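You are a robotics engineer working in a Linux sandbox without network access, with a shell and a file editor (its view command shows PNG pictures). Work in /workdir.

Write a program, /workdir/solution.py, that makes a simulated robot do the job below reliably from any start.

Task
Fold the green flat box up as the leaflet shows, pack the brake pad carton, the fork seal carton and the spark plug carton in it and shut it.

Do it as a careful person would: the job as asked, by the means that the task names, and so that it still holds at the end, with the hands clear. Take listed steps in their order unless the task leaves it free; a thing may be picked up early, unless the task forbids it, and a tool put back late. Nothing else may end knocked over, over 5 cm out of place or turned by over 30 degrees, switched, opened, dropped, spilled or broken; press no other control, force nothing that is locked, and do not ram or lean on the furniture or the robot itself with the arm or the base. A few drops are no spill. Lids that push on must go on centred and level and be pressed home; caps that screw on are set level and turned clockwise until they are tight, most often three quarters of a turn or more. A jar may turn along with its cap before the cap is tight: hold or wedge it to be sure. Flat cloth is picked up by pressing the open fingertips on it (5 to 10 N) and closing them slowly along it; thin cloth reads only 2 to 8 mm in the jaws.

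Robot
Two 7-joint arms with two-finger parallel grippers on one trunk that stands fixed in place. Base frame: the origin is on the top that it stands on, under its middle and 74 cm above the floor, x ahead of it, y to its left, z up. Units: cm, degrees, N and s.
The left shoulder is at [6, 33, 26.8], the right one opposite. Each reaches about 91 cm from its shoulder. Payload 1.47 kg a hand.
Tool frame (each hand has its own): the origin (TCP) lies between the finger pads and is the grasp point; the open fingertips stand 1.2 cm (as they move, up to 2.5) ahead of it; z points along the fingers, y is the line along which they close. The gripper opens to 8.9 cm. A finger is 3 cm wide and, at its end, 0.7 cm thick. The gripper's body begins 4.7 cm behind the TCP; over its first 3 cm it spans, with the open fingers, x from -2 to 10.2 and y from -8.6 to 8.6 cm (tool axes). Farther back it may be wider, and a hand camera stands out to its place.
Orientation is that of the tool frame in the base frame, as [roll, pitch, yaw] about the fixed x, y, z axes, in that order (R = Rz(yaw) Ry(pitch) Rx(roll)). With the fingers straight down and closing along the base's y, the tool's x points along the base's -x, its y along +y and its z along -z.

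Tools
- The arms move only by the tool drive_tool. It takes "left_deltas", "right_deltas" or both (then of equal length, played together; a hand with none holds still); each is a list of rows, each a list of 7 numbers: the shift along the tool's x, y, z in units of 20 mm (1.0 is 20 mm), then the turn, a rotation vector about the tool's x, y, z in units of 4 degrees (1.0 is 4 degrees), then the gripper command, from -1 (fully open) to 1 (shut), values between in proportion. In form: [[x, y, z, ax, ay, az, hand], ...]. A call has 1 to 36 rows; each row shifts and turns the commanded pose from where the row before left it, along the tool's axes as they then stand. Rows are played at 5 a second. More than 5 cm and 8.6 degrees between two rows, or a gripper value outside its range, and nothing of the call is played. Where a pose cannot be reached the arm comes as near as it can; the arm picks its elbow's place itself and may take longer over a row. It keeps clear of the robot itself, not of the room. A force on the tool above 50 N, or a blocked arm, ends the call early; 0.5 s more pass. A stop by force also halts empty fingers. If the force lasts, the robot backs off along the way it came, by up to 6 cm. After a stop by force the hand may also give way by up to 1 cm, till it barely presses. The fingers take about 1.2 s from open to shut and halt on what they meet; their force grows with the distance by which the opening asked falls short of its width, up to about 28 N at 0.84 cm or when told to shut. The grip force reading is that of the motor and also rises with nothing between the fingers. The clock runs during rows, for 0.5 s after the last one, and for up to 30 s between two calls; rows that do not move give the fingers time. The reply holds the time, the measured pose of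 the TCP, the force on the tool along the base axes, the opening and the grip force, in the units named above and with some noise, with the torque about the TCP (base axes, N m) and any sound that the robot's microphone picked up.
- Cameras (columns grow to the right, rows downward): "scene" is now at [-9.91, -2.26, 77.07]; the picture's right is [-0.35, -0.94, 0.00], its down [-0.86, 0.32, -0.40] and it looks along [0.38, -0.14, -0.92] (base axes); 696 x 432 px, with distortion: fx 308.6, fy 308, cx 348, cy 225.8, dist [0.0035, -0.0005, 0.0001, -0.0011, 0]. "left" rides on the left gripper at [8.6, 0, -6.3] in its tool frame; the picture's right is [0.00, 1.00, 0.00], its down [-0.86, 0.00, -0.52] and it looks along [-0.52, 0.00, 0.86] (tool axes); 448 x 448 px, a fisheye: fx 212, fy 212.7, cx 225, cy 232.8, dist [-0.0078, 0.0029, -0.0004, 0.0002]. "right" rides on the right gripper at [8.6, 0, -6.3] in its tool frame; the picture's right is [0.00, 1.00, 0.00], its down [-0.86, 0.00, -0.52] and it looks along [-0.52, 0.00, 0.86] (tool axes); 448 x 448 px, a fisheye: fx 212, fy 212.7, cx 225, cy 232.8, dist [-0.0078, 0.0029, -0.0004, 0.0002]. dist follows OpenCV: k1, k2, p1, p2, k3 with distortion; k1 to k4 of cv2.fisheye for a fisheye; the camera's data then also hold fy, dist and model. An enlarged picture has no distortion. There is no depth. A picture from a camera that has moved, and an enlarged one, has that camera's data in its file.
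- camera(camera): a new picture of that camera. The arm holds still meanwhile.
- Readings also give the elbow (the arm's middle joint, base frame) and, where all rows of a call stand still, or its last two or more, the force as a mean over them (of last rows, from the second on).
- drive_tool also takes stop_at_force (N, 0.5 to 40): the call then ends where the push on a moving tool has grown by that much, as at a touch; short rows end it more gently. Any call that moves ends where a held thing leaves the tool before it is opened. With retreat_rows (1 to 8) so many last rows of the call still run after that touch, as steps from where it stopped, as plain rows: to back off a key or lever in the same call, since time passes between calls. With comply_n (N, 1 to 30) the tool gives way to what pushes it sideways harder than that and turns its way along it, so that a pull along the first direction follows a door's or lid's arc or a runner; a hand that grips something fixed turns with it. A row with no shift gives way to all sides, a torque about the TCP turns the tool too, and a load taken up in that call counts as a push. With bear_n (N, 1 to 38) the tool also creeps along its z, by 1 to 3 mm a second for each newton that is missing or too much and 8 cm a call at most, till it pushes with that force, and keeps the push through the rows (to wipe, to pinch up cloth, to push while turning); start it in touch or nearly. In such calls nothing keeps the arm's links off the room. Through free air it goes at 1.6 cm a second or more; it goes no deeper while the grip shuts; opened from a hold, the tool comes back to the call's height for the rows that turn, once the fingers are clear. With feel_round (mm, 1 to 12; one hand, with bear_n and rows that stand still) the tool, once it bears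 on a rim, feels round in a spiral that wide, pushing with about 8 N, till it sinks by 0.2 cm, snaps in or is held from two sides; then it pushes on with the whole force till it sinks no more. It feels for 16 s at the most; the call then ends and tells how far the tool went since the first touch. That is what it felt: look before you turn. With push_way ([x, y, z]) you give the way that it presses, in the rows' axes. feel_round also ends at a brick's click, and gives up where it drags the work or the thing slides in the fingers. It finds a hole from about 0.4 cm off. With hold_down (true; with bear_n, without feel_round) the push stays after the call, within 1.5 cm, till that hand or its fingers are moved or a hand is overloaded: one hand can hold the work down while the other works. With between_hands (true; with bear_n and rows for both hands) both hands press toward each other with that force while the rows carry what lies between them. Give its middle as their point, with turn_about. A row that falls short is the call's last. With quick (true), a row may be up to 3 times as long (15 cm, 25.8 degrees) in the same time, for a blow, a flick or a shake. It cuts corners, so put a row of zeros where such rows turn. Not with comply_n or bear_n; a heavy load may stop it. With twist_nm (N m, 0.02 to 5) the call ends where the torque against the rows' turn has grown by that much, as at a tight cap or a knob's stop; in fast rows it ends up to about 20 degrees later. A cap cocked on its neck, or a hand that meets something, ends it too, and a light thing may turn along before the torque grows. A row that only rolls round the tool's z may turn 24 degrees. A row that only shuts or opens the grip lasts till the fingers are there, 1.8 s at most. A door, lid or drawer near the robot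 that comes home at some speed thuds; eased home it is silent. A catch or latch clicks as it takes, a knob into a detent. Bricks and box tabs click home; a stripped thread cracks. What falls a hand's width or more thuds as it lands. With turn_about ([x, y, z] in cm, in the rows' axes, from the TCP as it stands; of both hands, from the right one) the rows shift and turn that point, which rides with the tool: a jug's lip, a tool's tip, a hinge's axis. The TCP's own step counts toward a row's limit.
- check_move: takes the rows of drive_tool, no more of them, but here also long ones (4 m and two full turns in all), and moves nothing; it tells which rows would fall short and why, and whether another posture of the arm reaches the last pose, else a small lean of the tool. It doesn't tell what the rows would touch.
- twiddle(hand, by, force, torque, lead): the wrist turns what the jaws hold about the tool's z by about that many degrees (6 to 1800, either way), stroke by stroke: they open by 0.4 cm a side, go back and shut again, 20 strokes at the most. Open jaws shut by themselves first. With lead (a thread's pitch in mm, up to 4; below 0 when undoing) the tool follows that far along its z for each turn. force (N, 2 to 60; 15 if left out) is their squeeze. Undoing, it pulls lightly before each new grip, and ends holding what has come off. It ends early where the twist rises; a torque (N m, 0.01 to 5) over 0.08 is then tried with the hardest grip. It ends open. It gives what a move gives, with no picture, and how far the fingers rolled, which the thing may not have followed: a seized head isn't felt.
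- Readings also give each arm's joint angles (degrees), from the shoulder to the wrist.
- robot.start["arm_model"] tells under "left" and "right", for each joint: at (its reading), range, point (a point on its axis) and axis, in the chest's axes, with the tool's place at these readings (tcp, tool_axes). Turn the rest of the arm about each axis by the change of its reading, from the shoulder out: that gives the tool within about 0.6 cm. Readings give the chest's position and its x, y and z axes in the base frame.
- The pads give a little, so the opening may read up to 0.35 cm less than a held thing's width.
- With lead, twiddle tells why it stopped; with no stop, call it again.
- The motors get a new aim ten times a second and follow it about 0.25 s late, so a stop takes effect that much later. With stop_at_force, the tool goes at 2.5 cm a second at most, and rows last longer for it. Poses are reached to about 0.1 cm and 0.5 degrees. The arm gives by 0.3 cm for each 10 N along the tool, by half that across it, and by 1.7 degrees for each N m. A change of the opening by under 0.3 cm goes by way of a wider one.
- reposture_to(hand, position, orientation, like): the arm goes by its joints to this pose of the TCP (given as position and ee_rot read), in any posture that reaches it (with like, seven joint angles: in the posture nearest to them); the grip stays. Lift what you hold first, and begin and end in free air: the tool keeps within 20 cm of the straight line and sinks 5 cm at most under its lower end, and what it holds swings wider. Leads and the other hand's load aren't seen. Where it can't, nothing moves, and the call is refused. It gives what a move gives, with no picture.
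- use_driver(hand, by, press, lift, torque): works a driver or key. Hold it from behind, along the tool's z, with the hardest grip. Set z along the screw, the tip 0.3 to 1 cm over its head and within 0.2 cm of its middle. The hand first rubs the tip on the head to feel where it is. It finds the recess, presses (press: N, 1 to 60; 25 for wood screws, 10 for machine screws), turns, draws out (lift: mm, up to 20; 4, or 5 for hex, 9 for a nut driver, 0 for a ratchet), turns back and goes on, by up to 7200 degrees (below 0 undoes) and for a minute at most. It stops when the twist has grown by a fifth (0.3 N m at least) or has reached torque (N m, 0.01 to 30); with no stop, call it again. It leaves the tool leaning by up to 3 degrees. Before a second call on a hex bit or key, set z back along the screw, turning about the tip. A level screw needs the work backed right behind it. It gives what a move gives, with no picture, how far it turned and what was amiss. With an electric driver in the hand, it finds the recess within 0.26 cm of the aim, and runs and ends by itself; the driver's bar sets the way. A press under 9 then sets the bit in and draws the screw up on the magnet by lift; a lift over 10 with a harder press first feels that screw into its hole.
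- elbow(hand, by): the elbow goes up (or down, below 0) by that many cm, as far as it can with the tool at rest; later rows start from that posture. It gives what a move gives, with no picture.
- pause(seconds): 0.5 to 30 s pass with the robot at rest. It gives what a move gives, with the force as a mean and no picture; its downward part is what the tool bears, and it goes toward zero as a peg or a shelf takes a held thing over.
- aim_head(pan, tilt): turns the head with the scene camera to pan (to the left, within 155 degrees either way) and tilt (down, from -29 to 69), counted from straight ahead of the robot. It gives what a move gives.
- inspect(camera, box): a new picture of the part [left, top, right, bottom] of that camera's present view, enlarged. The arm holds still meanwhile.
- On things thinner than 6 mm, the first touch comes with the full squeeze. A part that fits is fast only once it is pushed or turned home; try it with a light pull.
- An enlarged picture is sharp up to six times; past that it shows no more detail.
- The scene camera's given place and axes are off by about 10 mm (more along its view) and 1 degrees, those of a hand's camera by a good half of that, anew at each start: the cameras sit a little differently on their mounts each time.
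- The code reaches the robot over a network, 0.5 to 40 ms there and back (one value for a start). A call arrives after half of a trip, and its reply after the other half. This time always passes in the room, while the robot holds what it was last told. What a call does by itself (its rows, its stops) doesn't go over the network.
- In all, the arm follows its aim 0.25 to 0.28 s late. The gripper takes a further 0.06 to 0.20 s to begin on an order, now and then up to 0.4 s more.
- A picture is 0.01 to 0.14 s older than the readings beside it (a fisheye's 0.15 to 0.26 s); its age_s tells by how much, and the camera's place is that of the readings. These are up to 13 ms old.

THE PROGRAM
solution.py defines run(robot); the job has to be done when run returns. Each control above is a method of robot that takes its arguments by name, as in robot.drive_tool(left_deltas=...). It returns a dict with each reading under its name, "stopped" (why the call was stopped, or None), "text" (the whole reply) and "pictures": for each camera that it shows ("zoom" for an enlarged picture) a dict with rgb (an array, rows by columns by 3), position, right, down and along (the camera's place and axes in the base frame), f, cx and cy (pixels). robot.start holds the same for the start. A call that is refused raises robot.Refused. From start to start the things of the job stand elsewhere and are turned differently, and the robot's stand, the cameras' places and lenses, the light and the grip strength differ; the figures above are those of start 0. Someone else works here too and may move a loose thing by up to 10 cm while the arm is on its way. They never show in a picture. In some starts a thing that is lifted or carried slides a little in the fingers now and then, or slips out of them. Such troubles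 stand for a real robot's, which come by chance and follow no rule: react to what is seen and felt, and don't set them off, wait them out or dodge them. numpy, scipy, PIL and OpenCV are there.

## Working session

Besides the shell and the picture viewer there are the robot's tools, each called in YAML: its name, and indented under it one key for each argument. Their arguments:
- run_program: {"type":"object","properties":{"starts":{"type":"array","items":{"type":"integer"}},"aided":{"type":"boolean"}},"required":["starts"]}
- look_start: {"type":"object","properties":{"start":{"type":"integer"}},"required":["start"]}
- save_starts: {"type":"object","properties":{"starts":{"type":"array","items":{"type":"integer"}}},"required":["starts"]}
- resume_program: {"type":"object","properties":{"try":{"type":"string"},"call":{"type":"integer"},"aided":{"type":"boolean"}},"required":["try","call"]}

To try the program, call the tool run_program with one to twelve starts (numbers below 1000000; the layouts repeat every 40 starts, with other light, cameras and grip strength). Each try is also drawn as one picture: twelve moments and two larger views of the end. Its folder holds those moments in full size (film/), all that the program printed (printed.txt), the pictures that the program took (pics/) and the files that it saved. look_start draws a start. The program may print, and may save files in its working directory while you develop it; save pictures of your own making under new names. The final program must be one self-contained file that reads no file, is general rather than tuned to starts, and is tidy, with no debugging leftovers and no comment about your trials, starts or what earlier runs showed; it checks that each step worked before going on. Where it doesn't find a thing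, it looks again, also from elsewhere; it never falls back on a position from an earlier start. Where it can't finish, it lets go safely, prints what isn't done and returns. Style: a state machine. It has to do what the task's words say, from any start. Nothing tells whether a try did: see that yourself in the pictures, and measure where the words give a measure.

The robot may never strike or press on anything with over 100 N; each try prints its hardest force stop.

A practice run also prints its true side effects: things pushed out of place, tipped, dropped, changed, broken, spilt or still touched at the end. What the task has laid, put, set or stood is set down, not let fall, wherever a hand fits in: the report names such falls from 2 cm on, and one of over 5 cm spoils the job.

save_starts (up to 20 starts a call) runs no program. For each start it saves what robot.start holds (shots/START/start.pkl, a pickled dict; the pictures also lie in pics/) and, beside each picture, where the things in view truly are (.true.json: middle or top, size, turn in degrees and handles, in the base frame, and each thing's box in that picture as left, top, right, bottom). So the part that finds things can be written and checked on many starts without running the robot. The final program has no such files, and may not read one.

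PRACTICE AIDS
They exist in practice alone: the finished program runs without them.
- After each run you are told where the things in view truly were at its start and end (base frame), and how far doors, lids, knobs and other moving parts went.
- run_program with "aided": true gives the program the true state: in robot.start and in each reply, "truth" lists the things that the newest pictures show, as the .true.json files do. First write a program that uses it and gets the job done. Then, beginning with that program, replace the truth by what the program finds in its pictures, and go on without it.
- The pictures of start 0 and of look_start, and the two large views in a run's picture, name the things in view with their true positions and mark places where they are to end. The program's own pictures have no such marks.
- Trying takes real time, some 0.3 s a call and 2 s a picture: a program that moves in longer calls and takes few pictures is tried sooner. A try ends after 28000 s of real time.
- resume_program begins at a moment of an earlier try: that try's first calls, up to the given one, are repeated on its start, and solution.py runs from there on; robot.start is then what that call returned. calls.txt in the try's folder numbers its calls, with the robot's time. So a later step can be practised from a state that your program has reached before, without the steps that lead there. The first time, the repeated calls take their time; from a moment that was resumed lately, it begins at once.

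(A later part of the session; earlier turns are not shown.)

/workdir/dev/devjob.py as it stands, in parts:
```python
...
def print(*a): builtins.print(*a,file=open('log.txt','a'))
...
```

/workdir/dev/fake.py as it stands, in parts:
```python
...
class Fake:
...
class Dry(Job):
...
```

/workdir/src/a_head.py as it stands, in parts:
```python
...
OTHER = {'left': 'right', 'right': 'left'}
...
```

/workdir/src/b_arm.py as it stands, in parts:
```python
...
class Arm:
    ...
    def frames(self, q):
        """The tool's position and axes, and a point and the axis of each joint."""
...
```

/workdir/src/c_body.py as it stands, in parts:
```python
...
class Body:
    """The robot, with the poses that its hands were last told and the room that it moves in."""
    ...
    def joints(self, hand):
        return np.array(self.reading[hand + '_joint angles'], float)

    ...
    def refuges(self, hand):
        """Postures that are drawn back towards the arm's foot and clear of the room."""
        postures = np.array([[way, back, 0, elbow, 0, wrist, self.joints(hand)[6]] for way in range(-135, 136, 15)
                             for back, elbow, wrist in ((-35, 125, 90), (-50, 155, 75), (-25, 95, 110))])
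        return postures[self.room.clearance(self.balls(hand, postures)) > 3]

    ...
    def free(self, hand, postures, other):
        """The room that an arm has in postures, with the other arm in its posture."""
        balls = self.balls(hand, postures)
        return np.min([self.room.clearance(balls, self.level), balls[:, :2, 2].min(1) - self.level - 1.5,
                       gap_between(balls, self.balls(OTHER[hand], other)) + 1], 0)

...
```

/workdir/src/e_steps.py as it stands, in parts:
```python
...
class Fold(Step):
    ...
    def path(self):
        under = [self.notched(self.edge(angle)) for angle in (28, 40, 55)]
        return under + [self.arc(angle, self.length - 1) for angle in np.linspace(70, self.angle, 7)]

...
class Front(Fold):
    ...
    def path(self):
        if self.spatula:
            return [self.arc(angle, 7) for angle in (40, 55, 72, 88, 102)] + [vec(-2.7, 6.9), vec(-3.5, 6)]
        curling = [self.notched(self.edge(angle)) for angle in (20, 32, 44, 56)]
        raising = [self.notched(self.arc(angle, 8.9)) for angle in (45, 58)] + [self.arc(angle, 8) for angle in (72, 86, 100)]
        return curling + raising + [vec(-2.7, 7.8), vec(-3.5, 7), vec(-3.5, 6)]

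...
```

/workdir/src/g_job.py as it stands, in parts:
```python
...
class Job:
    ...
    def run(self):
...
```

```bash
cd /workdir; cat src/f_plan.py src/g_job.py
```

```text
# ---------------------------------------------------------------- choosing places and postures

AMPLE = 4.      # more room than this is no better
NO_ROOM = -9.


def placed(places, pose):
    """A pose of the box frame in the base frame, for one place of the box or many."""
    position, rotation, width = pose
    return to_base(places, position), turn(UP, np.asarray(places)[..., 2]) @ rotation, width


def reach(body, hand, poses, swivel=0.):
    """The room that an arm leaves along poses, and its postures and balls there."""
    postures, slack = body.arms[hand].follow(poses, swivel)
    widths = np.reshape([pose[2] for pose in poses], (-1,) + (1,) * (postures.ndim - 2))
    balls = body.arms[hand].balls(postures, widths)
    return np.minimum(slack, body.room.clearance(balls).min(0)), postures, balls


@dataclass
class Stance:
    """How the arms stand for a step, and the room that this leaves."""
    room: float = NO_ROOM
    worker: str = None
    variant: float = None
    posture: np.ndarray = None
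    hold: np.ndarray = None
    hold_posture: np.ndarray = None


def stances(body, step, places, swivels=(0.,)):
    """The roomiest stance for a step at each place of the box."""
    best, room = [Stance()] * len(places), np.full(len(places), NO_ROOM)
    spot = None if step.hold is None else to_base(places, step.hold)
    for worker, variant, swivel in itertools.product(HANDS, step.variants, swivels):
        held = len(step.keys(variant))
        keys = [placed(places, pose) for pose in step.keys(variant) + [pair[0] for pair in step.pairs(variant)]]
        far = np.array([norm((position - body.arms[worker].foot)[:, :2]) for position, _, _ in keys])
        near = np.flatnonzero((room < AMPLE) & (far.max(0) < 82) & (far.min(0) > 14))
        if not len(near):
            continue
        free, postures, balls = reach(body, worker, [(key[0][near], key[1][near], key[2]) for key in keys], swivel)
        if spot is None:
            for i, k in zip(near, range(len(near))):
                if free[k] > room[i]:
                    room[i], best[i] = free[k], Stance(free[k], worker, variant, postures[0, k])
            continue
        for rotation in step.holding(places, body.arms[OTHER[worker]].foot):
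            ks = np.flatnonzero((free > np.maximum(room[near], -1)) & (room[near] < AMPLE))
            if not len(ks):
                break
            where = near[ks]
            poses = [fingers_at(spot[where] + UP * height, rotation[where]) for height in (CLEAR, 0)]
            poses += [placed(places[where], pair[1]) for pair in step.pairs(variant)]
            left, holding, hold_balls = reach(body, OTHER[worker], poses, swivel)
            hand = from_base(places[where, None], hold_balls[1, :, 4:len(HAND_BALLS)])
            rim = (distances(hand, RIM) - HAND_BALLS[4:, 3:4]).min((-1, -2))
            mine, its = [0, *range(len(keys))], [0] + [1] * held + list(range(2, len(poses)))
            gap = gap_between(balls[mine][:, ks], hold_balls[its]).min(0)
            left = np.min([left, free[ks], 2 * rim + 2, gap + 1.5], 0)
            for j in np.flatnonzero(left > room[where]):
                room[where[j]] = left[j]
                best[where[j]] = Stance(left[j], worker, variant, postures[0, ks[j]], rotation[where[j]], holding[0, j])
    return best


def footing(room, outline, places, pressed=()):
    """How well the card lies at places: clear of everything, and on the table where it is pressed."""
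    def spread(points):
        return to_base(places[:, None], np.array(points))
    pressed = [(x, y, 0) for x in (-7, 7) for y in (-6, 12)] + list(pressed)
    return np.min([room.distance(spread(outline)).min(1) + 1.5, room.inside(spread(outline)).min(1) + 14,
                   room.inside(spread(pressed)).min(1)], 0)


class Chart:
    """Places of the box on a grid: how well each step can be done at each, and the ways between them."""
    move_cost = 40.

    def __init__(self, body, yaw):
        self.body = body
        axes = np.arange(9, 70, 3.), np.arange(-69, 70, 3.), yaw + np.arange(-180, 180, 10.)
        self.places = np.stack(np.meshgrid(*axes, indexing='ij'), -1).reshape(-1, 3)
        self.index = np.arange(len(self.places)).reshape([len(axis) for axis in axes])
        self.far = np.array([norm(self.places[:, :2] - arm.foot[:2]) for arm in body.arms.values()])
        self.footings = [footing(body.room, outline, self.places) for outline, _ in STAGES]
        self.costs = {step: self.rate(step, outline, free)
                      for (outline, steps), free in zip(STAGES, self.footings) for step in steps}

    def rate(self, step, outline, free):
        """The cost of doing a step at each place; every other place of the grid is looked at."""
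        fit = np.flatnonzero((free > 1) & (self.far.max(0) < 95) & (np.indices(self.index.shape).sum(0).ravel() % 2 == 0))
        room = np.minimum(step_footing(self.body.room, step, outline, self.places[fit]), AMPLE)
        fit, room = fit[room > 1], room[room > 1]
        room = np.minimum(room, [stance.room for stance in stances(self.body, step, self.places[fit])])
        cost = np.full(len(self.places), np.inf)
        cost[fit] = np.where(room > 0, 8 * (AMPLE - room) ** 2, np.inf)
        return cost

    def links(self, stage, turning):
        """Neighbouring places (from, to) and the cost of sliding the card between them."""
        toll = 1 + 4 * np.maximum(3 - self.footings[stage], 0) ** 2 + np.maximum(self.far.min(0) - 62, 0) ** 2
        index = self.index
        pairs = [(index[1:], index[:-1], 3), (index[:, 1:], index[:, :-1], 3),
                 (index[1:, 1:], index[:-1, :-1], 4.2), (index[1:, :-1], index[:-1, 1:], 4.2)]
        pairs += [(index, np.roll(index, 1, 2), 3)] * turning
        a, b, length = (np.concatenate([np.broadcast_to(pair[i], pair[0].shape).ravel() for pair in pairs]) for i in range(3))
        return np.r_[a, b], np.r_[b, a], np.tile(length * (toll[a] + toll[b]) / 4, 2)

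    def nearest(self, place):
        return np.argmin(norm(self.places[:, :2] - place[:2]) + np.abs(wrap(self.places[:, 2] - place[2])))

    def plan(self, done, place):
        """The steps that remain, each with the places that lead to the one where it is done."""
        count = len(self.places)
        start = np.where(np.arange(count) == self.nearest(place), 0., np.inf)
        states, trail = {frozenset(done): start}, {}
        for stage, (_, steps) in enumerate(STAGES):
            for _ in set(steps) - set(done):
                following = {}
                for state, cost in states.items():
                    a, b, length = self.links(stage, bool(state))
                    seeds = np.flatnonzero(np.isfinite(cost))
                    graph = sparse.csr_matrix((np.r_[length, cost[seeds] + self.move_cost],
                                               (np.r_[a, np.full(len(seeds), count)], np.r_[b, seeds])), (count + 1,) * 2)
                    moved, before = (part[:count] for part in dijkstra(graph, indices=count, return_predecessors=True))
                    for step in (step for step in steps if step not in state):
                        total = np.minimum(cost, moved) + self.costs[step]
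                        trail.setdefault(state | {step}, []).append((total, step, cost <= moved, before))
                        following[state | {step}] = np.minimum(following.get(state | {step}, np.inf), total)
                states = following
        (state, cost), = states.items()
        if not np.isfinite(cost.min()):
            raise Trouble('there is no place on the table where the arms can do all the steps')
        plan, at = [], cost.argmin()
        while state in trail:
            _, step, stayed, before = min(trail[state], key=lambda option: option[0][at])
            way = [at]
            while not stayed[at] and before[way[0]] != count:
                way.insert(0, before[way[0]])
            plan.insert(0, (step, self.places[way]))
            state, at = state - {step}, way[0]
        return plan


def step_footing(room, step, outline, places):
    pressed = list(step.grounded) + ([] if step.hold is None else [step.hold])
    return footing(room, outline, places, pressed)


def stepped(corners):
    """Places, close together, along straight moves between places."""
    way = [corners[0]]
    for corner in corners[1:]:
        change = np.r_[corner[:2] - way[-1][:2], wrap(corner[2] - way[-1][2])]
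        count = int(max(norm(change[:2]) / 1.5, abs(change[2]) / 4)) + 1
        way += list(way[-1] + np.outer(np.arange(1, count + 1) / count, change))
    return np.array(way)


def straightened(room, outline, corners):
    """A way through places that leaves out the corners that it can."""
    kept, i = [corners[0]], 0
    while i < len(corners) - 1:
        for j in range(len(corners) - 1, i, -1):
            least = min(footing(room, outline, np.array(corners[i:j + 1])).min(), 3)
            if footing(room, outline, stepped([corners[i], corners[j]])).min() > least - 0.3:
                break
        kept.append(corners[j])
        i = j
    return stepped(kept)


# ---------------------------------------------------------------- the job

@dataclass(eq=False)
class Carton:
    name: str
    size: tuple             # length, width and height
    berth: tuple            # where it goes on the box's floor, lengthwise along X
    place: np.ndarray = None
    packed: bool = False

    def outline(self):
        length, width, _ = self.size
        return to_base(self.place, mirrored([(length / 2, -width / 2), (length / 2, width / 2)], 0))


class Job:
    """A state machine: each state is a method that gives the next one."""
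    patience, squeezes, drag = 8, (0.5, 0.), 19

    def __init__(self, robot):
        self.body = Body(robot)
        self.cartons = [Carton('fork seal carton', (5., 5., 2.), (-5.2, 2.6)),
                        Carton('spark plug carton', (8.8, 2.5, 2.3), (3.2, 3.8)),
                        Carton('brake pad carton', (7.8, 5., 2.2), (1.7, -2.5))]
        self.place = self.chart = self.agenda = self.stance = self.held = None
        self.slack, self.done, self.begun, self.setbacks = np.zeros(3), [], set(), 0

    def run(self):
        state = self.survey
        while state:
            try:
                state = state()
            except (Trouble, self.body.robot.Refused) as trouble:
                print(f'{state.__name__}: {trouble}')
                state = self.recover if state not in (self.recover, self.finish) else None

    # ------------------------------------------------------------ states

    def plan(self):
        if sum(len(steps) for _, steps in STAGES) == len(self.done):
            return self.finish
        self.agenda = self.chart.plan(self.done, self.place)
        step, way = self.agenda[0]
        if len(way) == 1 and self.choose(step).room > -1:
            return self.clear_way if self.in_the_way() else self.fold
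        return self.clear_way if self.in_the_way() else self.slide

    def clear_way(self):
        """Set a carton aside that lies where the card is going to be."""
        self.let_go()
        carton = self.in_the_way()[0]
        self.transfer(carton, self.parking(carton), 0.)
        return self.plan

    def slide(self):
        """Slide the card to where the next step is done: under shut fingers while flat, later by a side."""
        self.let_go()
        step, corners = self.agenda[0]
        body = self.body
        if not self.done:
            corners = np.c_[corners[:, :2], np.full(len(corners), self.place[2])]
        outline = next(outline for outline, steps in STAGES if step in steps)
        hand, grip, postures, count = self.best_grip(straightened(body.room, outline, [self.place, *corners]))
        body.enter(hand, postures)
        self.look([hand])
        way = straightened(body.room, outline, [self.place, *corners])[:count]
        poses = [placed(place, grip) for place in way]
        if self.done:
            body.move(hand, [(poses[0][0] + UP * 6, poses[0][1], 3.5), (*poses[0][:2], 3.5), poses[0]])
            body.move(hand, poses, 2)
            body.move(hand, [(None, None, 3.5)])
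        else:
            self.bear_on(hand, poses[0], 11)
            for leg in np.array_split(np.diff(way, axis=0), len(way) // 8 + 1):
                body.shift(hand, leg.sum(0) * [1, 1, 0], 1.2)
                body.press(hand, [(-UP, 11)])
        body.rise(hand)
        self.place = way[-1]
        self.look([hand])
        return self.plan

    def fold(self):
        """Do the next step of the leaflet."""
        step = self.agenda[0][0]
        if step.hold is None:
            return self.pack
        if not self.stay_for(step):
            self.let_go()
            self.stance = stance = self.choose(step)
            holder = OTHER[stance.worker]
            self.body.travel({holder: stance.hold_posture, stance.worker: stance.posture})
            planned = self.place
            self.look(HANDS)
            if norm(self.place[:2] - planned[:2]) > 2 or abs(wrap(self.place[2] - planned[2])) > 5:
                return self.plan
            self.bear_on(holder, fingers_at(to_base(self.place, step.hold), stance.hold), step.weight,
                         -step.brace * heading(self.place[2] + step.away))
            self.held = holder, step.hold
        self.slack = np.zeros(3)
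        step.perform(self)
        self.check(step)
        self.done.append(step)
        return self.plan

    def pack(self):
        self.let_go()
        for carton in self.cartons:
            if not carton.packed:
                spot = to_base(self.place, vec(*carton.berth, 0))
                carton.packed = self.transfer(carton, [vec(*spot[:2], self.place[2])], CARD)
                return self.pack
        self.done.append(self.agenda[0][0])
        return self.plan

    def recover(self):
        self.let_go()
        self.setbacks += 1
        self.look_round()
        if self.setbacks > self.patience:
            return self.finish
        return self.plan

    def finish(self):
        self.let_go()
        for _, steps in STAGES:
            for step in steps:
                if step not in self.done:
                    print('not done:', step.name)
        return None

    # ------------------------------------------------------------ hands on the card

    def choose(self, step):
        return stances(self.body, step, self.place[None], (0., 25., -25.))[0]

    def stay_for(self, step):
        """Bring the working hand to the next step while the other keeps its hold, if there is room for that."""
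        if not self.held or norm(self.held[1] - step.hold) > 5.1:
            return False
        body, holder = self.body, self.held[0]
        worker, best = OTHER[holder], Stance()
        for variant, swivel in itertools.product(step.variants, (0., 25., -25.)):
            room, postures, balls = reach(body, worker, [placed(self.place, pose) for pose in step.keys(variant)], swivel)
            room = min(room, gap_between(balls, body.arms[holder].balls(body.joints(holder))).min() + 1.5)
            if room > best.room:
                best = Stance(room, worker, variant, postures[0])
        route = best.room > 2 and body.route(worker, body.joints(worker), best.posture, body.joints(holder))
        if not route:
            return False
        for posture in route:
            body.swing(worker, posture)
        self.stance = best
        return self.weigh(holder, step.weight, -step.brace * heading(self.place[2] + step.away))

    def bear_on(self, hand, pose, force, brace=np.zeros(2)):
        """Set shut fingers on the card and press it on the table, pushing aside with no more than the brace."""
        position, rotation, _ = pose
        position = position + UP * (np.abs(rotation[2, :2]) @ [1.5, TIP])
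        self.body.move(hand, [(position + UP * CLEAR, rotation, 0.), (position + UP * 0.6, None, None)])
        self.body.shift(hand, self.body.lag(hand) - 1.1 * UP, 0.2)
        if not self.weigh(hand, force, brace):
            raise Trouble('the card is not where it was seen')

    def weigh(self, hand, force, brace):
        self.body.press(hand, [(-UP, force), (heading(0.), brace[0]), (heading(90.), brace[1])])
        return self.body.force(hand)[2] > 0.7 * force

    def let_go(self):
        for hand in sorted(HANDS, key=lambda hand: bool(self.held) and hand == self.held[0]):
            self.body.rise(hand)
        self.held = None

    def approach(self, poses, step=3.):
        """Bring the working hand through free air, and note by how much it falls short there."""
        self.work(poses, step)
        self.slack = self.body.lag(self.stance.worker)

    def work(self, poses, step=1.):
        """Move the working hand through poses of the box frame."""
        poses = [placed(self.place, pose) for pose in poses]
        self.body.move(self.stance.worker, [(position + self.slack, *rest) for position, *rest in poses], step)

    def tip(self):
        """The middle between the working hand's fingertips, in the box frame."""
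        position, rotation = self.body.pose(self.stance.worker)
        return from_base(self.place, position + rotation[:, 2] * finger_length(self.body.opening(self.stance.worker)))

    def best_grip(self, way):
        """The hand, grip and posture that take the card farthest along a way, and how far that is."""
        best = (0, 0), None
        for hand, arm in self.body.arms.items():
            if self.done:
                sides = [np.sign(step.crease[0]) for step in STAGES[0][1] if step in self.done]
                grips = [fingers_at(vec(side * (SIDE_X + 0.2), y, 2.6), attitude(towards, lean, 180))
                         for side in sides for y in (3, -3) for towards in (90, -90) for lean in (0, 25)]
            else:
                inward = azimuth(arm.foot - way[0] * [1, 1, 0]) - way[0][2]
                grips = [fingers_at(vec(0, 6, CARD), attitude(inward, lean, camera))
                         for lean in (0, 25) for camera in (180, 90, -90)]
            for grip, spin in itertools.product(grips, (0, 360, -360)):
                poses = [placed(way[0], (grip[0] + UP * CLEAR, *grip[1:]))] + [placed(place, grip) for place in way[::2]]
                start = arm.guess(*poses[0][:2]) + spin * np.eye(7)[6]
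                if abs(start[6]) > 340:
                    continue
                rooms, postures = [], []
                for pose in poses:
                    (start,), slack = arm.follow([pose], q=start)
                    postures.append(start)
                    rooms.append(min(slack, self.body.room.clearance(arm.balls(start))))
                    if rooms[-1] < 0.5:
                        break
                count = len(way) if rooms[-1] >= 0.5 else 2 * len(rooms) - 5
                merit = count, min(min(rooms), AMPLE) - abs(postures[0][6] - self.body.joints(hand)[6]) / 200
                if count > 1 and merit > best[0]:
                    best = merit, (hand, grip, np.array(postures), count + 4 * (count == len(way)))
        if best[1] is None:
            raise Trouble('no arm can slide the box on')
        return best[1]

    # ------------------------------------------------------------ cartons

    def swept(self):
        """Points of the table that the card, or the fingers beside it, are going to pass over."""
        points, place = [], self.place
        for step, corners in self.agenda:
            outline = next(outline for outline, steps in STAGES if step in steps)
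            way = straightened(self.body.room, outline, [place, *corners])
            points.append(to_base(way[::2, None], np.r_[outline, outline * 0.6, outline * 0.2]).reshape(-1, 3))
            points.append(to_base(way[-1], np.array([outline[0], *step.grounded])))
            place = corners[-1]
        return np.concatenate(points)[:, :2]

    def in_the_way(self):
        swept = self.swept()
        return [carton for carton in self.cartons if not carton.packed and distances(carton.outline()[:, :2], swept).min() < 3]

    def parking(self, carton):
        """Free places for a carton, from which it can be packed later; the best come first."""
        body = self.body
        step, corners = next(entry for entry in self.agenda if entry[0].hold is None)
        packer = stances(body, step, corners[-1:])[0].worker
        spots = np.stack(np.meshgrid(np.arange(12, 70, 3.), np.arange(-81, 82, 3.), [0.]), -1).reshape(-1, 3)
        others = np.array([other.place[:2] for other in self.cartons if other is not carton])
        far = norm(spots - body.arms[packer].foot)
        room = np.min([body.room.inside(spots) - 6, body.room.distance(spots + UP) - 10, far - 24, 64 - far,
                       distances(spots[:, :2], self.swept()).min(1) - 9, distances(spots[:, :2], others).min(1) - 13], 0)
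        order = np.argsort(norm(spots[:, :2] - carton.place[:2]) - 8 * np.minimum(room, 3))
        return [vec(*spots[i, :2], yaw) for i in order if room[i] > -2 for yaw in (carton.place[2], carton.place[2] + 90)][:120]

    def grasps(self, carton, place, level):
        """Poses that hold a carton across its width."""
        length, width, _ = carton.size
        sides = (0, 180) if length - width > 1 else (0, 90, 180, 270)
        return [placed(place, fingers_at(vec(0, 0, level + 0.45 + 1.5 * sin(lean)), attitude(side, lean, 180), width))
                for lean in (0, 20) for side in sides]

    def carriage(self, carton, goals, level):
        """The hand and the grasp that take a carton to the first of the goals that can be reached."""
        def room(hand, pose):
            free, postures, _ = reach(self.body, hand, [(pose[0] + UP * (CLEAR + 3), *pose[1:]), pose])
            return min(free, AMPLE), postures
        others = np.concatenate([other.outline() for other in self.cartons if other is not carton])[:, :2]
        picks = []
        for hand in HANDS:
            for i, pose in enumerate(self.grasps(carton, carton.place, 0)):
                fingers = pose[0] + np.outer([-1, 1], pose[1][:, 1]) * (pose[2] / 2 + 2)
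                free, posture = room(hand, pose)
                free = min(free, 2 * distances(fingers[:, :2], others).min() - 2) - abs(pose[1][2, 0]) * 3
                picks.append((free, hand, i, posture))
        for least in (2, 0, -2):
            for goal in goals:
                for free, hand, i, posture in sorted(picks, key=lambda pick: -pick[0]):
                    if free < least:
                        break
                    for flip in (0, 180):
                        free, arrival = room(hand, self.grasps(carton, goal + [0, 0, flip], level)[i])
                        if free >= least:
                            return hand, i, posture, goal + [0, 0, flip], arrival
        raise Trouble(f'no arm can take the {carton.name} where it has to go')

    def transfer(self, carton, goals, level):
        """Pick a carton up and set it down at one of the goals; tells whether it was still where it had been seen."""
        body, width = self.body, carton.size[1]
        hand, i, posture, goal, arrival = self.carriage(carton, goals, level)
        body.enter(hand, np.r_[posture, arrival])
        for height, allowed in ((3.5, 3), (0.6, 1.5)):
            known = carton.place
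            self.look_at(carton, hand)
            if norm(carton.place[:2] - known[:2]) > allowed or abs(carton.place[2] - known[2]) > 20:
                return False
            position, rotation, _ = self.grasps(carton, carton.place, 0)[i]
            body.move(hand, [(position + UP * 3.5, rotation, width + 2.8), (position + UP * height, None, None)])
        body.move(hand, [(position + body.lag(hand), None, width + 1.4), (None, None, 0.)], carrying=True)
        if abs(body.opening(hand) - width) > 0.7:
            raise Trouble(f'the {carton.name} is not in the fingers')
        body.rise(hand, 2, carrying=True)
        body.travel({hand: arrival[0]})
        if body.opening(hand) < width - 0.7:
            raise Trouble(f'the {carton.name} has slipped out')
        position, rotation, _ = self.grasps(carton, goal, level)[i]
        body.move(hand, [(position + UP * 8, rotation, None), (position + UP, None, None)], carrying=True)
        body.shift(hand, body.lag(hand) - 1.1 * UP, 0.5, carrying=True)
        body.move(hand, [(None, None, width + 0.8), (None, None, None)])
        body.rise(hand)
        carton.place = goal
        return True
```

```bash
cd /workdir; cat dev/devjob.py dev/fake.py dev/mk.sh dev/mkr.py dev/tplan.py dev/rooms.py dev/truth.py dev/cam.py; cat /tmp/dbg.py; ls /tmp/plan*
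```

```text
import pickle,time
T0=time.time()
np.set_printoptions(precision=2, suppress=True, linewidth=220)
import builtins
def print(*a): builtins.print(*a,file=open('log.txt','a'))
ALL=[s for _,ss in STAGES for s in ss]
def short(n): return ''.join(w[0] for w in n.split()).upper()
class Dev(Job):
    two=1; last={}; n=0; MAXCALLS=900; MAXTIME=2000; rep=[]; patience=0; START=0; DONE=[]; PLAN=None; STOP=None; LEAF=None
    def __init__(s,robot):
        super().__init__(robot); s.T={}; s.note(robot.start); call=s.body.call; s.shots=[]
        def c(tool,**k):
            r=call(tool,**k); s.note(r); s.n+=1
            if s.n>s.MAXCALLS or time.time()-T0>s.MAXTIME: raise SystemExit('too many calls')
            if r.get('stopped'): print('   STOP',r['stopped'][11:85])
            for l in r['text'].split('\n'):
                if 'out of reach' in l or not l.startswith(('left','right','clock','chest','head','taken','stopped','stops')): print('   TEXT',l[:140])
            if r.get('pictures'):
                pickle.dump(dict(pictures=r['pictures'],truth=dict(s.T),now=r.get('truth'),reading={k:v for k,v in s.body.reading.items() if k not in('pictures','truth')},done=[x.name for x in s.done]),open(f'shot{len(s.shots):03d}.pkl','wb')); s.shots.append(0)
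            return r
        s.body.call=c
    def note(s,r):
        for t in r.get('truth') or []: s.T[t['name']]=t
    def at(s,n): t=s.T[n]; return vec(*t['centre'][:2],t['yaw'])
    def survey(s):
        s.done=[x for n in s.DONE for x in ALL if short(x.name)==n]
        s.body.room=dev_room(s.START,s.body,s.LEAF)
        if s.done or 'green flat box' not in s.T:
            for h in ('scene','left','right'): s.body.call('camera',camera=h)
        s.place=s.at('green flat box')
        for c in s.cartons:
            c.place=s.at(c.name) if c.name in s.T else vec(*s.CARTONS[c.name])
            c.packed='C' in s.DONE
        if s.PLAN:
            class Fixed:
                def plan(_,done,place):
                    out=[]
                    for n,way in s.PLAN:
                        x=next(x for x in ALL if short(x.name)==n)
                        if x in done: continue
                        way=np.array(way,float)
                        if not out and norm(way[-1,:2]-place[:2])<2.5 and abs(wrap(way[-1,2]-place[2]))<6: way=way[-1:]
                        out.append((x,way))
                    return out
            s.chart=Fixed()
        else: s.chart=Chart(s.body,s.place[2])
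        return s.plan
    def plan(s):
        if s.done and short(s.done[-1].name)==s.STOP: return None
        n=super().plan(); s.rep=s.rep+[(n.__name__,len(s.done))]
        if s.rep.count(s.rep[-1])>4: raise SystemExit('loop')
        print(f"t{s.body.reading['clock']:.0f} #{s.n} ==",n.__name__,s.agenda[0][0].name if s.agenda else '',s.place); return n
    def look(s,hands):
        for h in hands: s.body.call('camera',camera=h)
        p=s.at('green flat box'); s.place=vec(*p[:2],s.place[2]+wrap(p[2]-s.place[2]))
    def look_at(s,c,h):
        s.body.call('camera',camera=h); p=s.at(c.name); c.place=vec(*p[:2],c.place[2]+wrap(p[2]-c.place[2]))
    def check(s,step): pass
    def watch(s,tag):
        if tag=='pinched':
            c=to_base(s.place,vec(0,6,0)); s.body.call('aim_head',pan=float(azimuth(c)),tilt=float(min(68,np.degrees(np.arctan2(72,norm(c))))))
        else: s.body.call('camera',camera='scene')
        s.log(tag)
    def latched(s): return s.T['green flat box inner wall']['now']>75
    def shut(s): return s.T['green flat box lid']['now']>82 and s.T['green flat box back wall']['now']>80
    def look_round(s):
        s.look(('scene','left','right'))
        for c in s.cartons: c.place=s.at(c.name)
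    def log_weight(s,h): s.body.call('pause',seconds=1.5); print('   weight',s.body.force(h))
    def angles(s):
        b=s.T['green flat box']
        return f"d{from_base(s.place,vec(*b['centre']))[:2].round(1)} t{b['tilt']} "+' '.join(f"{short(n[15:])}={t['now']:.0f}" for n,t in sorted(s.T.items()) if 'now' in t and abs(t['now']-s.last.get(n,0))>1.5 and not s.last.update({n:t['now']}))
    def log(s,tag,other=None):
        h=s.stance.worker; R=turn(UP,-s.place[2])
        if other:
            p,Q=s.body.pose(other); tag+=str(from_base(s.place,p+Q[:,2]*2.45-Q[:,0]*1.5).round(1))
        print(re.sub(r'\.(?=[ \]])| +(?= )|(?<=\[) ','',f"  {tag:8s} t{s.body.reading['clock']:.0f} {h[0]} tip{s.tip().round(1)} F{(R@s.body.force(h)).round(0)} H{(R@s.body.force(OTHER[h])).round(0)} w{s.body.opening(h):.1f} | "+s.angles()).replace(' w0.0','').replace(' t0 ',' '))

def ticket(tag):
    import os
    for i in range(99):
        try: os.mkdir(f'/tmp/ticket_{tag}_{i}'); return i
        except FileExistsError: pass
"""Kinematic dry run of the whole state machine: python dev/fake.py START..."""
import sys,time,os,pickle; sys.path.insert(0,'/workdir/dev')
import truth
exec(''.join(open(f'/workdir/src/{n}.py').read() for n in('a_head','b_arm','c_body','e_steps','f_plan','g_job'))+open('/workdir/dev/rooms.py').read())
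np.set_printoptions(precision=0,suppress=True,linewidth=200)
def short(n): return ''.join(w[0] for w in n.split()).upper()
class Fake:
    class Refused(Exception): pass
    def __init__(s,i):
        s.start=truth.start(i); s.arms={h:Arm(s.start,h) for h in HANDS}; s.q={h:np.array(s.start[h+'_joint angles'],float) for h in HANDS}
        s.aim={h:s.arms[h].frames(s.q[h])[:2] for h in HANDS}; s.w={h:8.9 for h in HANDS}; s.t=0; s.worst=[]; s.tag=''; s.grasp=None; s.n=0
    def reply(s):
        r={'heard':'click','stopped':None,'clock':s.t}; s.n+=1
        for h in HANDS:
            p,R=s.arms[h].frames(s.q[h])[:2]
            r.update({h+'_position':p,h+'_ee_rot':Rotation.from_matrix(R).as_euler('xyz',degrees=True),h+'_force':[0,0,20],h+'_gripper_width':max(s.w[h],s.grasp or 0),h+'_joint angles':s.q[h]})
        return r
    def check(s,h,miss=0):
        b=s.arms[h].balls(s.q[h]); g=gap_between(b,s.arms[OTHER[h]].balls(s.q[OTHER[h]])); c=s.room.clearance(b)
        lim=np.minimum(s.q[h]-s.arms[h].low,s.arms[h].high-s.q[h]).min()
        if g<-1.5 or c<-0.5 or miss>0.3 or lim<0: s.worst.append((s.tag,h,round(float(g),1),round(float(c),1),round(float(miss),1),round(float(lim))))
    def reposture_to(s,hand,position,orientation,like):
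        like=np.array(like); d=np.abs(like-s.q[hand]).max(); s.t+=1+d/45
        for q in np.linspace(s.q[hand],like,6)[1:]: s.q[hand]=q; s.check(hand)
        s.aim[hand]=s.arms[hand].frames(like)[:2]; return s.reply()
    def drive_tool(s,left_deltas=None,right_deltas=None,**k):
        for h,rows in (('left',left_deltas),('right',right_deltas)):
            for j,r in enumerate(rows or []):
                p,R=s.aim[h]; assert norm(np.array(r[:3]))*2<=5 and norm(np.array(r[3:6]))*4<=8.6
                s.aim[h]=p+R@np.array(r[:3])*2,R@Rotation.from_rotvec(np.array(r[3:6])*4,degrees=True).as_matrix(); s.w[h]=(1-r[6])*4.45
                if j%3==2 or j==len(rows)-1: s.q[h],miss=s.arms[h].solve(*s.aim[h],s.q[h]); s.check(h,miss)
                s.t+=0.2
        s.t+=0.5; return s.reply()
    def camera(s,camera): return s.reply()
    def pause(s,seconds): s.t+=seconds; return s.reply()
class Dry(Job):
    patience=0; two=1
    def finish(s): pass
    def survey(s):
        i=s.i; T=truth.things(i); at=lambda n:vec(*T[n]['centre'][:2],T[n]['yaw'])
        s.body.room=s.body.robot.room=dev_room(i,s.body,T['box leaflet']['centre'][:2] if 'box leaflet' in T else None)
        s.place=at('green flat box'); s.body.press=lambda *a,**k:True
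        for c in s.cartons: c.place=at(c.name)
        f=f'/tmp/chart{i}.pkl'; t=time.time()
        if os.environ.get('FIX'):
            exec(open(f'/tmp/plan{i}.py').read(),globals()); ALL=[x for _,ss in STAGES for x in ss]
            class Fixed:
                def plan(_,done,place):
                    out=[]
                    for n,way in PLAN:
                        x=next(x for x in ALL if short(x.name)==n)
                        if x in done: continue
                        way=np.array(way,float)
                        if not out and norm(way[-1,:2]-place[:2])<2.5 and abs(wrap(way[-1,2]-place[2]))<6: way=way[-1:]
                        out.append((x,way))
                    return out
            ch=Fixed()
        elif os.path.exists(f):
            d=pickle.load(open(f,'rb')); ch=Chart.__new__(Chart); ch.__dict__=d; ch.body=s.body; ch.costs={x:d['costs'][x.name] for _,ss in STAGES for x in ss}
        else:
            ch=Chart(s.body,s.place[2]); pickle.dump({**ch.__dict__,'body':None,'costs':{x.name:c for x,c in ch.costs.items()}},open(f,'wb'))
        s.chart=ch; s.out=f'start {i} {s.place} chart {time.time()-t:.0f}s:'; s.k=0; return s.plan
    def plan(s):
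        n=super().plan(); s.k+=1; assert s.k<40,s.out
        s.body.robot.tag=n.__name__+' '+short(s.agenda[0][0].name)
        if n==s.fold: s.out+=' '+short(s.agenda[0][0].name)
        elif n==s.slide: s.out+=f' ->{s.agenda[0][1][-1]}'
        return n
    def transfer(s,c,goals,level):
        s.body.robot.grasp=c.size[1]; r=super().transfer(c,goals,level); s.body.robot.grasp=None
        if not level: s.out+=f' {c.name[0]}{c.place[:2]}'
        return r
    def bear_on(s,*a): s.out+='.'; super().bear_on(*a)
    def look(s,hands): pass
    def look_at(s,c,h): pass
    def check(s,step): pass
    def latched(s): return True
    def look_round(s): pass
    def shut(s): return True
    def log(s,*t): pass
    def watch(s,t): pass
    def log_weight(s,h): pass
def bite(self,job):
    job.approach([self.pose(job.stance.variant, self.length + 1.2, z, 0) for z in (0.7,)]); job.body.robot.t+=12; return False
Fold.bite=bite; Fold.resisted=lambda *a:True
if __name__=='__main__':
  for i in map(int,sys.argv[1:]):
    t=time.time(); r=Fake(i); j=Dry(r); j.i=i
    try: j.run()
    except AssertionError as e: print('LOOP')
    w={}
    for x in r.worst: w[x[:2]]=min(w.get(x[:2],x),x,key=lambda y:min(y[2],y[3],-y[4],y[5]))
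    print(j.out,f'| done {len(j.done)} robot {r.t:.0f}s calls {r.n} cpu {time.time()-t:.0f}s',list(w.values()),flush=True)
#!/bin/bash
cd /workdir; cat src/a_head.py src/b_arm.py src/c_body.py src/e_steps.py src/f_plan.py src/g_job.py dev/rooms.py dev/devjob.py dev/$1.py > solution.py; python -m py_compile solution.py
"""python dev/mkr.py 'extra code' START... : writes dev/r1.py with the fixed plans of these starts"""
import sys; sys.path.insert(0,'/workdir/dev'); import truth
out='PLANS={}\n'
for i in map(int,sys.argv[2:]):
    T=truth.things(i); leaf=T['box leaflet']['centre'][:2] if 'box leaflet' in T else None
    cart={n:T[n]['centre'][:2]+[T[n]['yaw']] for n in T if n.endswith('carton')}
    out+=open(f'/tmp/plan{i}.py').read()+f"PLANS[{i}]=({T['green flat box']['centre'][:2]},{leaf},{cart},PLAN)\n"
out+='''def run(robot):
    box=next((t['centre'][:2] for t in robot.start['truth'] if t['name']=='green flat box'),[0,0])
    Dev.START=min(PLANS,key=lambda i:norm(vec(*PLANS[i][0])-box)); Dev.patience=2
'''+'\n'.join('    '+l for l in sys.argv[1].split('\n'))+'''
    _,Dev.LEAF,Dev.CARTONS,Dev.PLAN=PLANS[Dev.START]
    Dev(robot).run()
'''
open('/workdir/dev/r1.py','w').write(out)
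import sys,time; sys.path.insert(0,'/workdir/dev')
import truth
exec(''.join(open(f'/workdir/src/{n}.py').read() for n in('a_head','b_arm','c_body','e_steps','f_plan'))+open('/workdir/dev/rooms.py').read())
np.set_printoptions(precision=0,suppress=True,linewidth=200)
class R: pass
for i in map(int,sys.argv[1:]):
    r=R(); r.start=truth.start(i); T=truth.things(i); b=Body(r); b.room=dev_room(i,b,T['box leaflet']['centre'][:2] if 'box leaflet' in T else None)
    t=time.time(); box=T['green flat box']; ch=Chart(b,box['yaw']); t1=time.time()
    try: pl=ch.plan([],vec(*box['centre'][:2],box['yaw']))
    except Trouble as e: print(i,e,{s.name:int(np.isfinite(c).sum()) for s,c in ch.costs.items()}); continue
    o=f"start {i} {box['centre'][:2]} {box['yaw']} {t1-t:.0f}s {time.time()-t1:.0f}s"
    for s,way in pl:
        st=stances(b,s,way[-1:])[0]
        if len(way)>1: o+=f'\n   -> {way[-1]} ({len(way)})'
        o+=f" {''.join(w[0] for w in s.name.split()).upper()}:{st.worker[0]}{st.room:.1f}"
    print(o,flush=True)
    open(f'/tmp/plan{i}.py','w').write('PLAN='+repr([(''.join(w[0] for w in s.name.split()).upper(),way.tolist()) for s,way in pl])+'\n')
def dev_room(i,body,leaf=None):
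    feet=[a.foot for a in body.arms.values()]
    if i in (0,11,23,25): return Room(-45.,vec(-100,-25),vec(62,55),vec(56,2.9,-45),feet)
    if i in (7,9): return Room(90.,vec(-100,-54),vec(58,26),vec(-13,30,90),feet)
    if i in (15,16,19,24,27,31,36): return Room(90.,vec(-100,-47),vec(42,30),vec(-19,14,90),feet)
    if i==12: return Room(45.,vec(-60,-32),vec(105,48),vec(33,77,45),feet)
    return Room(-45.,vec(-70,-25),vec(90,55),vec(*(leaf or (68,-12)),-45),feet)
import json,pickle,numpy as np
def things(i):
    T={}
    for c in ['scene','left','right']:
        for t in json.load(open(f'/workdir/shots/{i}/pics/000_{c}.true.json'))['things']: T[t['name']]=t
    return T
def start(i): return pickle.load(open(f'/workdir/shots/{i}/start.pkl','rb'))
def Rz(a):
    a=np.radians(a); c,s=np.cos(a),np.sin(a); return np.array([[c,-s,0],[s,c,0],[0,0,1]])
import numpy as np, cv2, json
from PIL import Image
def load(path):
    p=json.load(open(path[:-4]+'.json')); p['rgb']=np.array(Image.open(path).convert('RGB')); return p
def project(p,P):
    P=np.asarray(P,float)-np.array(p['position'])
    x=P@np.array(p['right']); y=P@np.array(p['down']); z=P@np.array(p['along'])
    f=p['f']; fy=p.get('fy',f)
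    if p.get('model')=='fisheye':
        r=np.hypot(x,y); th=np.arctan2(r,z); k=p['dist']
        td=th*(1+k[0]*th**2+k[1]*th**4+k[2]*th**6+k[3]*th**8); s=td/np.maximum(r,1e-9)
        u,v=x*s,y*s; ok=th<1.1
    else:
        ok=z>1; z=np.maximum(z,1e-3); u,v=x/z,y/z
        if 'dist' in p:
            k1,k2,p1,p2,k3=p['dist']; r2=u*u+v*v; ok&=r2<3; g=1+k1*r2+k2*r2**2+k3*r2**3
            u,v=u*g+2*p1*u*v+p2*(r2+2*u*u), v*g+p1*(r2+2*v*v)+2*p2*u*v
    return np.stack([p['cx']+f*u,p['cy']+fy*v],-1),ok
def ortho(p,c,yaw,xr,yr,res,z=0.):
    xs=np.arange(xr[0],xr[1],res); ys=np.arange(yr[1],yr[0],-res)
    X,Y=np.meshgrid(xs,ys); a=np.radians(yaw)
    P=np.stack([c[0]+X*np.cos(a)-Y*np.sin(a),c[1]+X*np.sin(a)+Y*np.cos(a),X*0+z],-1)
    uv,ok=project(p,P); uv[~ok]=-10
    return cv2.remap(p['rgb'],uv[...,0].astype('f4'),uv[...,1].astype('f4'),cv2.INTER_CUBIC)
import sys,os; sys.path.insert(0,'/workdir/dev'); os.environ['FIX']='1'
import fake; from fake import *
old=Body.route
def route(s,hand,goal,other):
    r=old(s,hand,goal,other); a=s.arms[hand]
    print(hand,'from',s.joints(hand),a.frames(s.joints(hand))[0],'to',goal,a.frames(goal)[0],'other',other,s.arms[OTHER[hand]].frames(other)[0],'free',s.free(hand,np.array([s.joints(hand),goal]),other),r and len(r))
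    return r
Body.route=route
for i in (8,33):
    r=Fake(i); j=Dry(r); j.i=i; j.run()
/tmp/plan11.py
/tmp/plan31.py
/tmp/plan33.py
/tmp/plan8.py
```

```bash
cd /workdir; export OMP_NUM_THREADS=1 OPENBLAS_NUM_THREADS=1; cat > /tmp/dbg.py <<'E'
import sys,os; sys.path.insert(0,'/workdir/dev'); os.environ['FIX']='1'
import fake; from fake import *
old=Body.route
def route(s,hand,start,goal,other):
    t=time.time(); r=old(s,hand,start,goal,other); a=s.arms[hand]
    print(hand,'from',start,a.frames(start)[0],'to',goal,a.frames(goal)[0],'other',other,s.arms[OTHER[hand]].frames(other)[0],'free',s.free(hand,np.array([start,goal]),other),r and len(r),f'{time.time()-t:.1f}s')
    return r
Body.route=route
for i in map(int,sys.argv[1:]):
    r=Fake(i); j=Dry(r); j.i=i; j.run()
E
python /tmp/dbg.py 8 | head -30; cat /tmp/plan8.py | cut -c1-600
```

```text
right from [-73. -15.   2. 124.   0.  71. 108.] [ 19. -71.  28.] to [  10.    1.   -0.  130.   -0.   49. -145.] [ 49. -25.  15.] other [  45.   19.    2.   82.   -0.   78. -133.] [46. -9. 29.] free [14.  5.] 1 0.1s
left from [  45.   19.    2.   82.   -0.   78. -133.] [46. -9. 29.] to [ 135.  -35.    0.  125.    0.   90. -133.] [-15.  12.  37.] other [  10.    1.   -0.  130.   -0.   49. -145.] [ 49. -25.  15.] free [5. 5.] None 1.7s
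left from [  45.   19.    2.   82.   -0.   78. -133.] [46. -9. 29.] to [ 135.  -35.    0.  125.    0.   90. -133.] [-15.  12.  37.] other [-73. -15.   2. 124.   0.  71. 108.] [ 19. -71.  28.] free [13.  5.] None 1.9s
left from [  45.   19.    2.   82.   -0.   78. -133.] [46. -9. 29.] to [  15.  -25.    0.   95.    0.  110. -133.] [34. 25. 50.] other [-73. -15.   2. 124.   0.  71. 108.] [ 19. -71.  28.] free [13.  7.] 1 0.1s
right from [-73. -15.   2. 124.   0.  71. 108.] [ 19. -71.  28.] to [  10.    1.   -0.  130.   -0.   49. -145.] [ 49. -25.  15.] other [  15.  -25.    0.   95.    0.  110. -133.] [34. 25. 50.] free [14.  7.] 1 0.1s
left from [  15.  -25.    0.   95.    0.  110. -133.] [34. 25. 50.] to [ 135.  -35.    0.  125.    0.   90. -133.] [-15.  12.  37.] other [  10.    1.   -0.  130.   -0.   49. -145.] [ 49. -25.  15.] free [7. 5.] None 2.0s
right from [-73. -15.   2. 124.   0.  71. 108.] [ 19. -71.  28.] to [-15. -25.   0.  95.   0. 110. 108.] [ 35. -41.  50.] other [  45.   19.    2.   82.   -0.   78. -133.] [46. -9. 29.] free [14. 14.] 1 0.1s
left from [  45.   19.    2.   82.   -0.   78. -133.] [46. -9. 29.] to [ 135.  -35.    0.  125.    0.   90. -133.] [-15.  12.  37.] other [-15. -25.   0.  95.   0. 110. 108.] [ 35. -41.  50.] free [13.  5.] None 2.0s
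left from [  45.   19.    2.   82.   -0.   78. -133.] [46. -9. 29.] to [  60.  -25.    0.   95.    0.  110. -133.] [21.  7. 50.] other [-73. -15.   2. 124.   0.  71. 108.] [ 19. -71.  28.] free [13.  8.] 1 0.1s
right from [-73. -15.   2. 124.   0.  71. 108.] [ 19. -71.  28.] to [  10.    1.   -0.  130.   -0.   49. -145.] [ 49. -25.  15.] other [  60.  -25.    0.   95.    0.  110. -133.] [21.  7. 50.] free [14.  7.] 1 0.1s
left from [  60.  -25.    0.   95.    0.  110. -133.] [21.  7. 50.] to [ 135.  -35.    0.  125.    0.   90. -133.] [-15.  12.  37.] other [  10.    1.   -0.  130.   -0.   49. -145.] [ 49. -25.  15.] free [8. 5.] None 2.0s
right from [-73. -15.   2. 124.   0.  71. 108.] [ 19. -71.  28.] to [-15. -50.   0. 155.   0.  75. 108.] [ 29. -39.  24.] other [  45.   19.    2.   82.   -0.   78. -133.] [46. -9. 29.] free [14.  8.] 1 0.1s
left from [  45.   19.    2.   82.   -0.   78. -133.] [46. -9. 29.] to [ 135.  -35.    0.  125.    0.   90. -133.] [-15.  12.  37.] other [-15. -50.   0. 155.   0.  75. 108.] [ 29. -39.  24.] free [13.  5.] None 2.0s
left from [  45.   19.    2.   82.   -0.   78. -133.] [46. -9. 29.] to [  30.  -35.    0.  125.    0.   90. -133.] [31. 18. 37.] other [-73. -15.   2. 124.   0.  71. 108.] [ 19. -71.  28.] free [13. 14.] 1 0.0s
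right from [-73. -15.   2. 124.   0.  71. 108.] [ 19. -71.  28.] to [  10.    1.   -0.  130.   -0.   49. -145.] [ 49. -25.  15.] other [  30.  -35.    0.  125.    0.   90. -133.] [31. 18. 37.] free [14.  7.] 1 0.0s
left from [  30.  -35.    0.  125.    0.   90. -133.] [31. 18. 37.] to [ 135.  -35.    0.  125.    0.   90. -133.] [-15.  12.  37.] other [  10.    1.   -0.  130.   -0.   49. -145.] [ 49. -25.  15.] free [14.  5.] None 1.9s
right from [-73. -15.   2. 124.   0.  71. 108.] [ 19. -71.  28.] to [  0. -50.   0. 155.   0.  75. 108.] [ 30. -33.  24.] other [  45.   19.    2.   82.   -0.   78. -133.] [46. -9. 29.] free [14.  8.] 1 0.0s
left from [  45.   19.    2.   82.   -0.   78. -133.] [46. -9. 29.] to [ 135.  -35.    0.  125.    0.   90. -133.] [-15.  12.  37.] other [  0. -50.   0. 155.   0.  75. 108.] [ 30. -33.  24.] free [13.  5.] None 2.8s
right from [-73. -15.   2. 124.   0.  71. 108.] [ 19. -71.  28.] to [-75. -35.   0. 125.   0.  90. 108.] [ 14. -61.  37.] other [  45.   19.    2.   82.   -0.   78. -133.] [46. -9. 29.] free [14.  7.] 1 0.0s
left from [  45.   19.    2.   82.   -0.   78. -133.] [46. -9. 29.] to [  15.  -25.    0.   95.    0.  110. -133.] [34. 25. 50.] other [-75. -35.   0. 125.   0.  90. 108.] [ 14. -61.  37.] free [13.  7.] 1 0.0s
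right from [-75. -35.   0. 125.   0.  90. 108.] [ 14. -61.  37.] to [  10.    1.   -0.  130.   -0.   49. -145.] [ 49. -25.  15.] other [  15.  -25.    0.   95.    0.  110. -133.] [34. 25. 50.] free [7. 7.] 1 0.1s
left from [  15.  -25.    0.   95.    0.  110. -133.] [34. 25. 50.] to [ 135.  -35.    0.  125.    0.   90. -133.] [-15.  12.  37.] other [  10.    1.   -0.  130.   -0.   49. -145.] [ 49. -25.  15.] free [7. 5.] None 1.9s
left from [  45.   19.    2.   82.   -0.   78. -133.] [46. -9. 29.] to [  15.  -25.    0.   95.    0.  110. -133.] [34. 25. 50.] other [-73. -15.   2. 124.   0.  71. 108.] [ 19. -71.  28.] free [13.  7.] 1 0.0s
right from [-73. -15.   2. 124.   0.  71. 108.] [ 19. -71.  28.] to [-15. -25.   0.  95.   0. 110. 108.] [ 35. -41.  50.] other [  15.  -25.    0.   95.    0.  110. -133.] [34. 25. 50.] free [14. 14.] 1 0.1s
left from [  15.  -25.    0.   95.    0.  110. -133.] [34. 25. 50.] to [ 135.  -35.    0.  125.    0.   90. -133.] [-15.  12.  37.] other [-15. -25.   0.  95.   0. 110. 108.] [ 35. -41.  50.] free [7. 5.] None 2.4s
right from [-73. -15.   2. 124.   0.  71. 108.] [ 19. -71.  28.] to [-75. -35.   0. 125.   0.  90. 108.] [ 14. -61.  37.] other [  45.   19.    2.   82.   -0.   78. -133.] [46. -9. 29.] free [14.  7.] 1 0.1s
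left from [  45.   19.    2.   82.   -0.   78. -133.] [46. -9. 29.] to [  60.  -25.    0.   95.    0.  110. -133.] [21.  7. 50.] other [-75. -35.   0. 125.   0.  90. 108.] [ 14. -61.  37.] free [13.  8.] 1 0.0s
right from [-75. -35.   0. 125.   0.  90. 108.] [ 14. -61.  37.] to [  10.    1.   -0.  130.   -0.   49. -145.] [ 49. -25.  15.] other [  60.  -25.    0.   95.    0.  110. -133.] [21.  7. 50.] free [7. 7.] 1 0.1s
left from [  60.  -25.    0.   95.    0.  110. -133.] [21.  7. 50.] to [ 135.  -35.    0.  125.    0.   90. -133.] [-15.  12.  37.] other [  10.    1.   -0.  130.   -0.   49. -145.] [ 49. -25.  15.] free [8. 5.] None 2.2s
left from [  45.   19.    2.   82.   -0.   78. -133.] [46. -9. 29.] to [  15.  -25.    0.   95.    0.  110. -133.] [34. 25. 50.] other [-73. -15.   2. 124.   0.  71. 108.] [ 19. -71.  28.] free [13.  7.] 1 0.0s
PLAN=[('RS', [[45.0, -57.0, -42.0], [45.0, -54.0, -42.0], [45.0, -51.0, -42.0], [42.0, -48.0, -42.0], [39.0, -45.0, -42.0], [36.0, -42.0, -42.0], [33.0, -39.0, -42.0]]), ('LS', [[33.0, -39.0, -42.0], [33.0, -39.0, -52.0], [33.0, -39.0, -62.0]]), ('RFE', [[33.0, -39.0, -62.0]]), ('LBE', [[33.0, -39.0, -62.0]]), ('LFE', [[33.0, -39.0, -62.0], [33.0, -39.0, -52.0], [33.0, -39.0, -42.0], [33.0, -39.0, -32.0], [33.0, -39.0, -22.0], [33.0, -36.0, -22.0], [33.0, -36.0, -12.0], [33.0, -36.0, -2.0], [33.0, -36.0, 8.0], [33.0, -36.0, 18.0], [33.0, -36.0, 28.0], [36.0, -33.0, 28.0], [39.0, -30.0, 28.0], Exception ignored on flushing sys.stdout:
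BrokenPipeError: [Errno 32] Broken pipe
```

```bash
cd /workdir; export OMP_NUM_THREADS=1 OPENBLAS_NUM_THREADS=1; python - <<'E'
import re
p='src/c_body.py'; s=open(p).read()
s=s.replace('''        postures = np.array([[way, back, 0, elbow, 0, wrist, self.joints(hand)[6]] for way in range(-135, 136, 15)
''','''        outward = self.arms[hand].sense * np.sign(self.arms[hand].foot[1])
        postures = np.array([[outward * way, back, 0, elbow, 0, wrist, self.joints(hand)[6]] for way in range(-60, 136, 15)
''')
open(p,'w').write(s)
E
(FIX=1 python dev/fake.py 8 & FIX=1 python dev/fake.py 33; wait)
```

```text
fold: the arms find no free way
start 33 [ 48. -65. -75.] chart 0s: f[36. 12.] s[18.  9.] b[33. 27.] ->[ 36. -42. -75.]. LS | done 0 robot 79s calls 45 cpu 40s []
pack: the arms find no free way
start 8 [ 45. -57. -42.] chart 0s: f[33. 24.] s[15.  9.] b[48. 18.] ->[ 33. -39. -42.]. RS. ->[ 33. -39. -62.] LS. RFE. LBE. ->[ 42. -27.  28.] LFE. RBE. FW. RLW. ->[ 39. -21.  -2.] LLW. LF C | done 10 robot 493s calls 220 cpu 78s []
```

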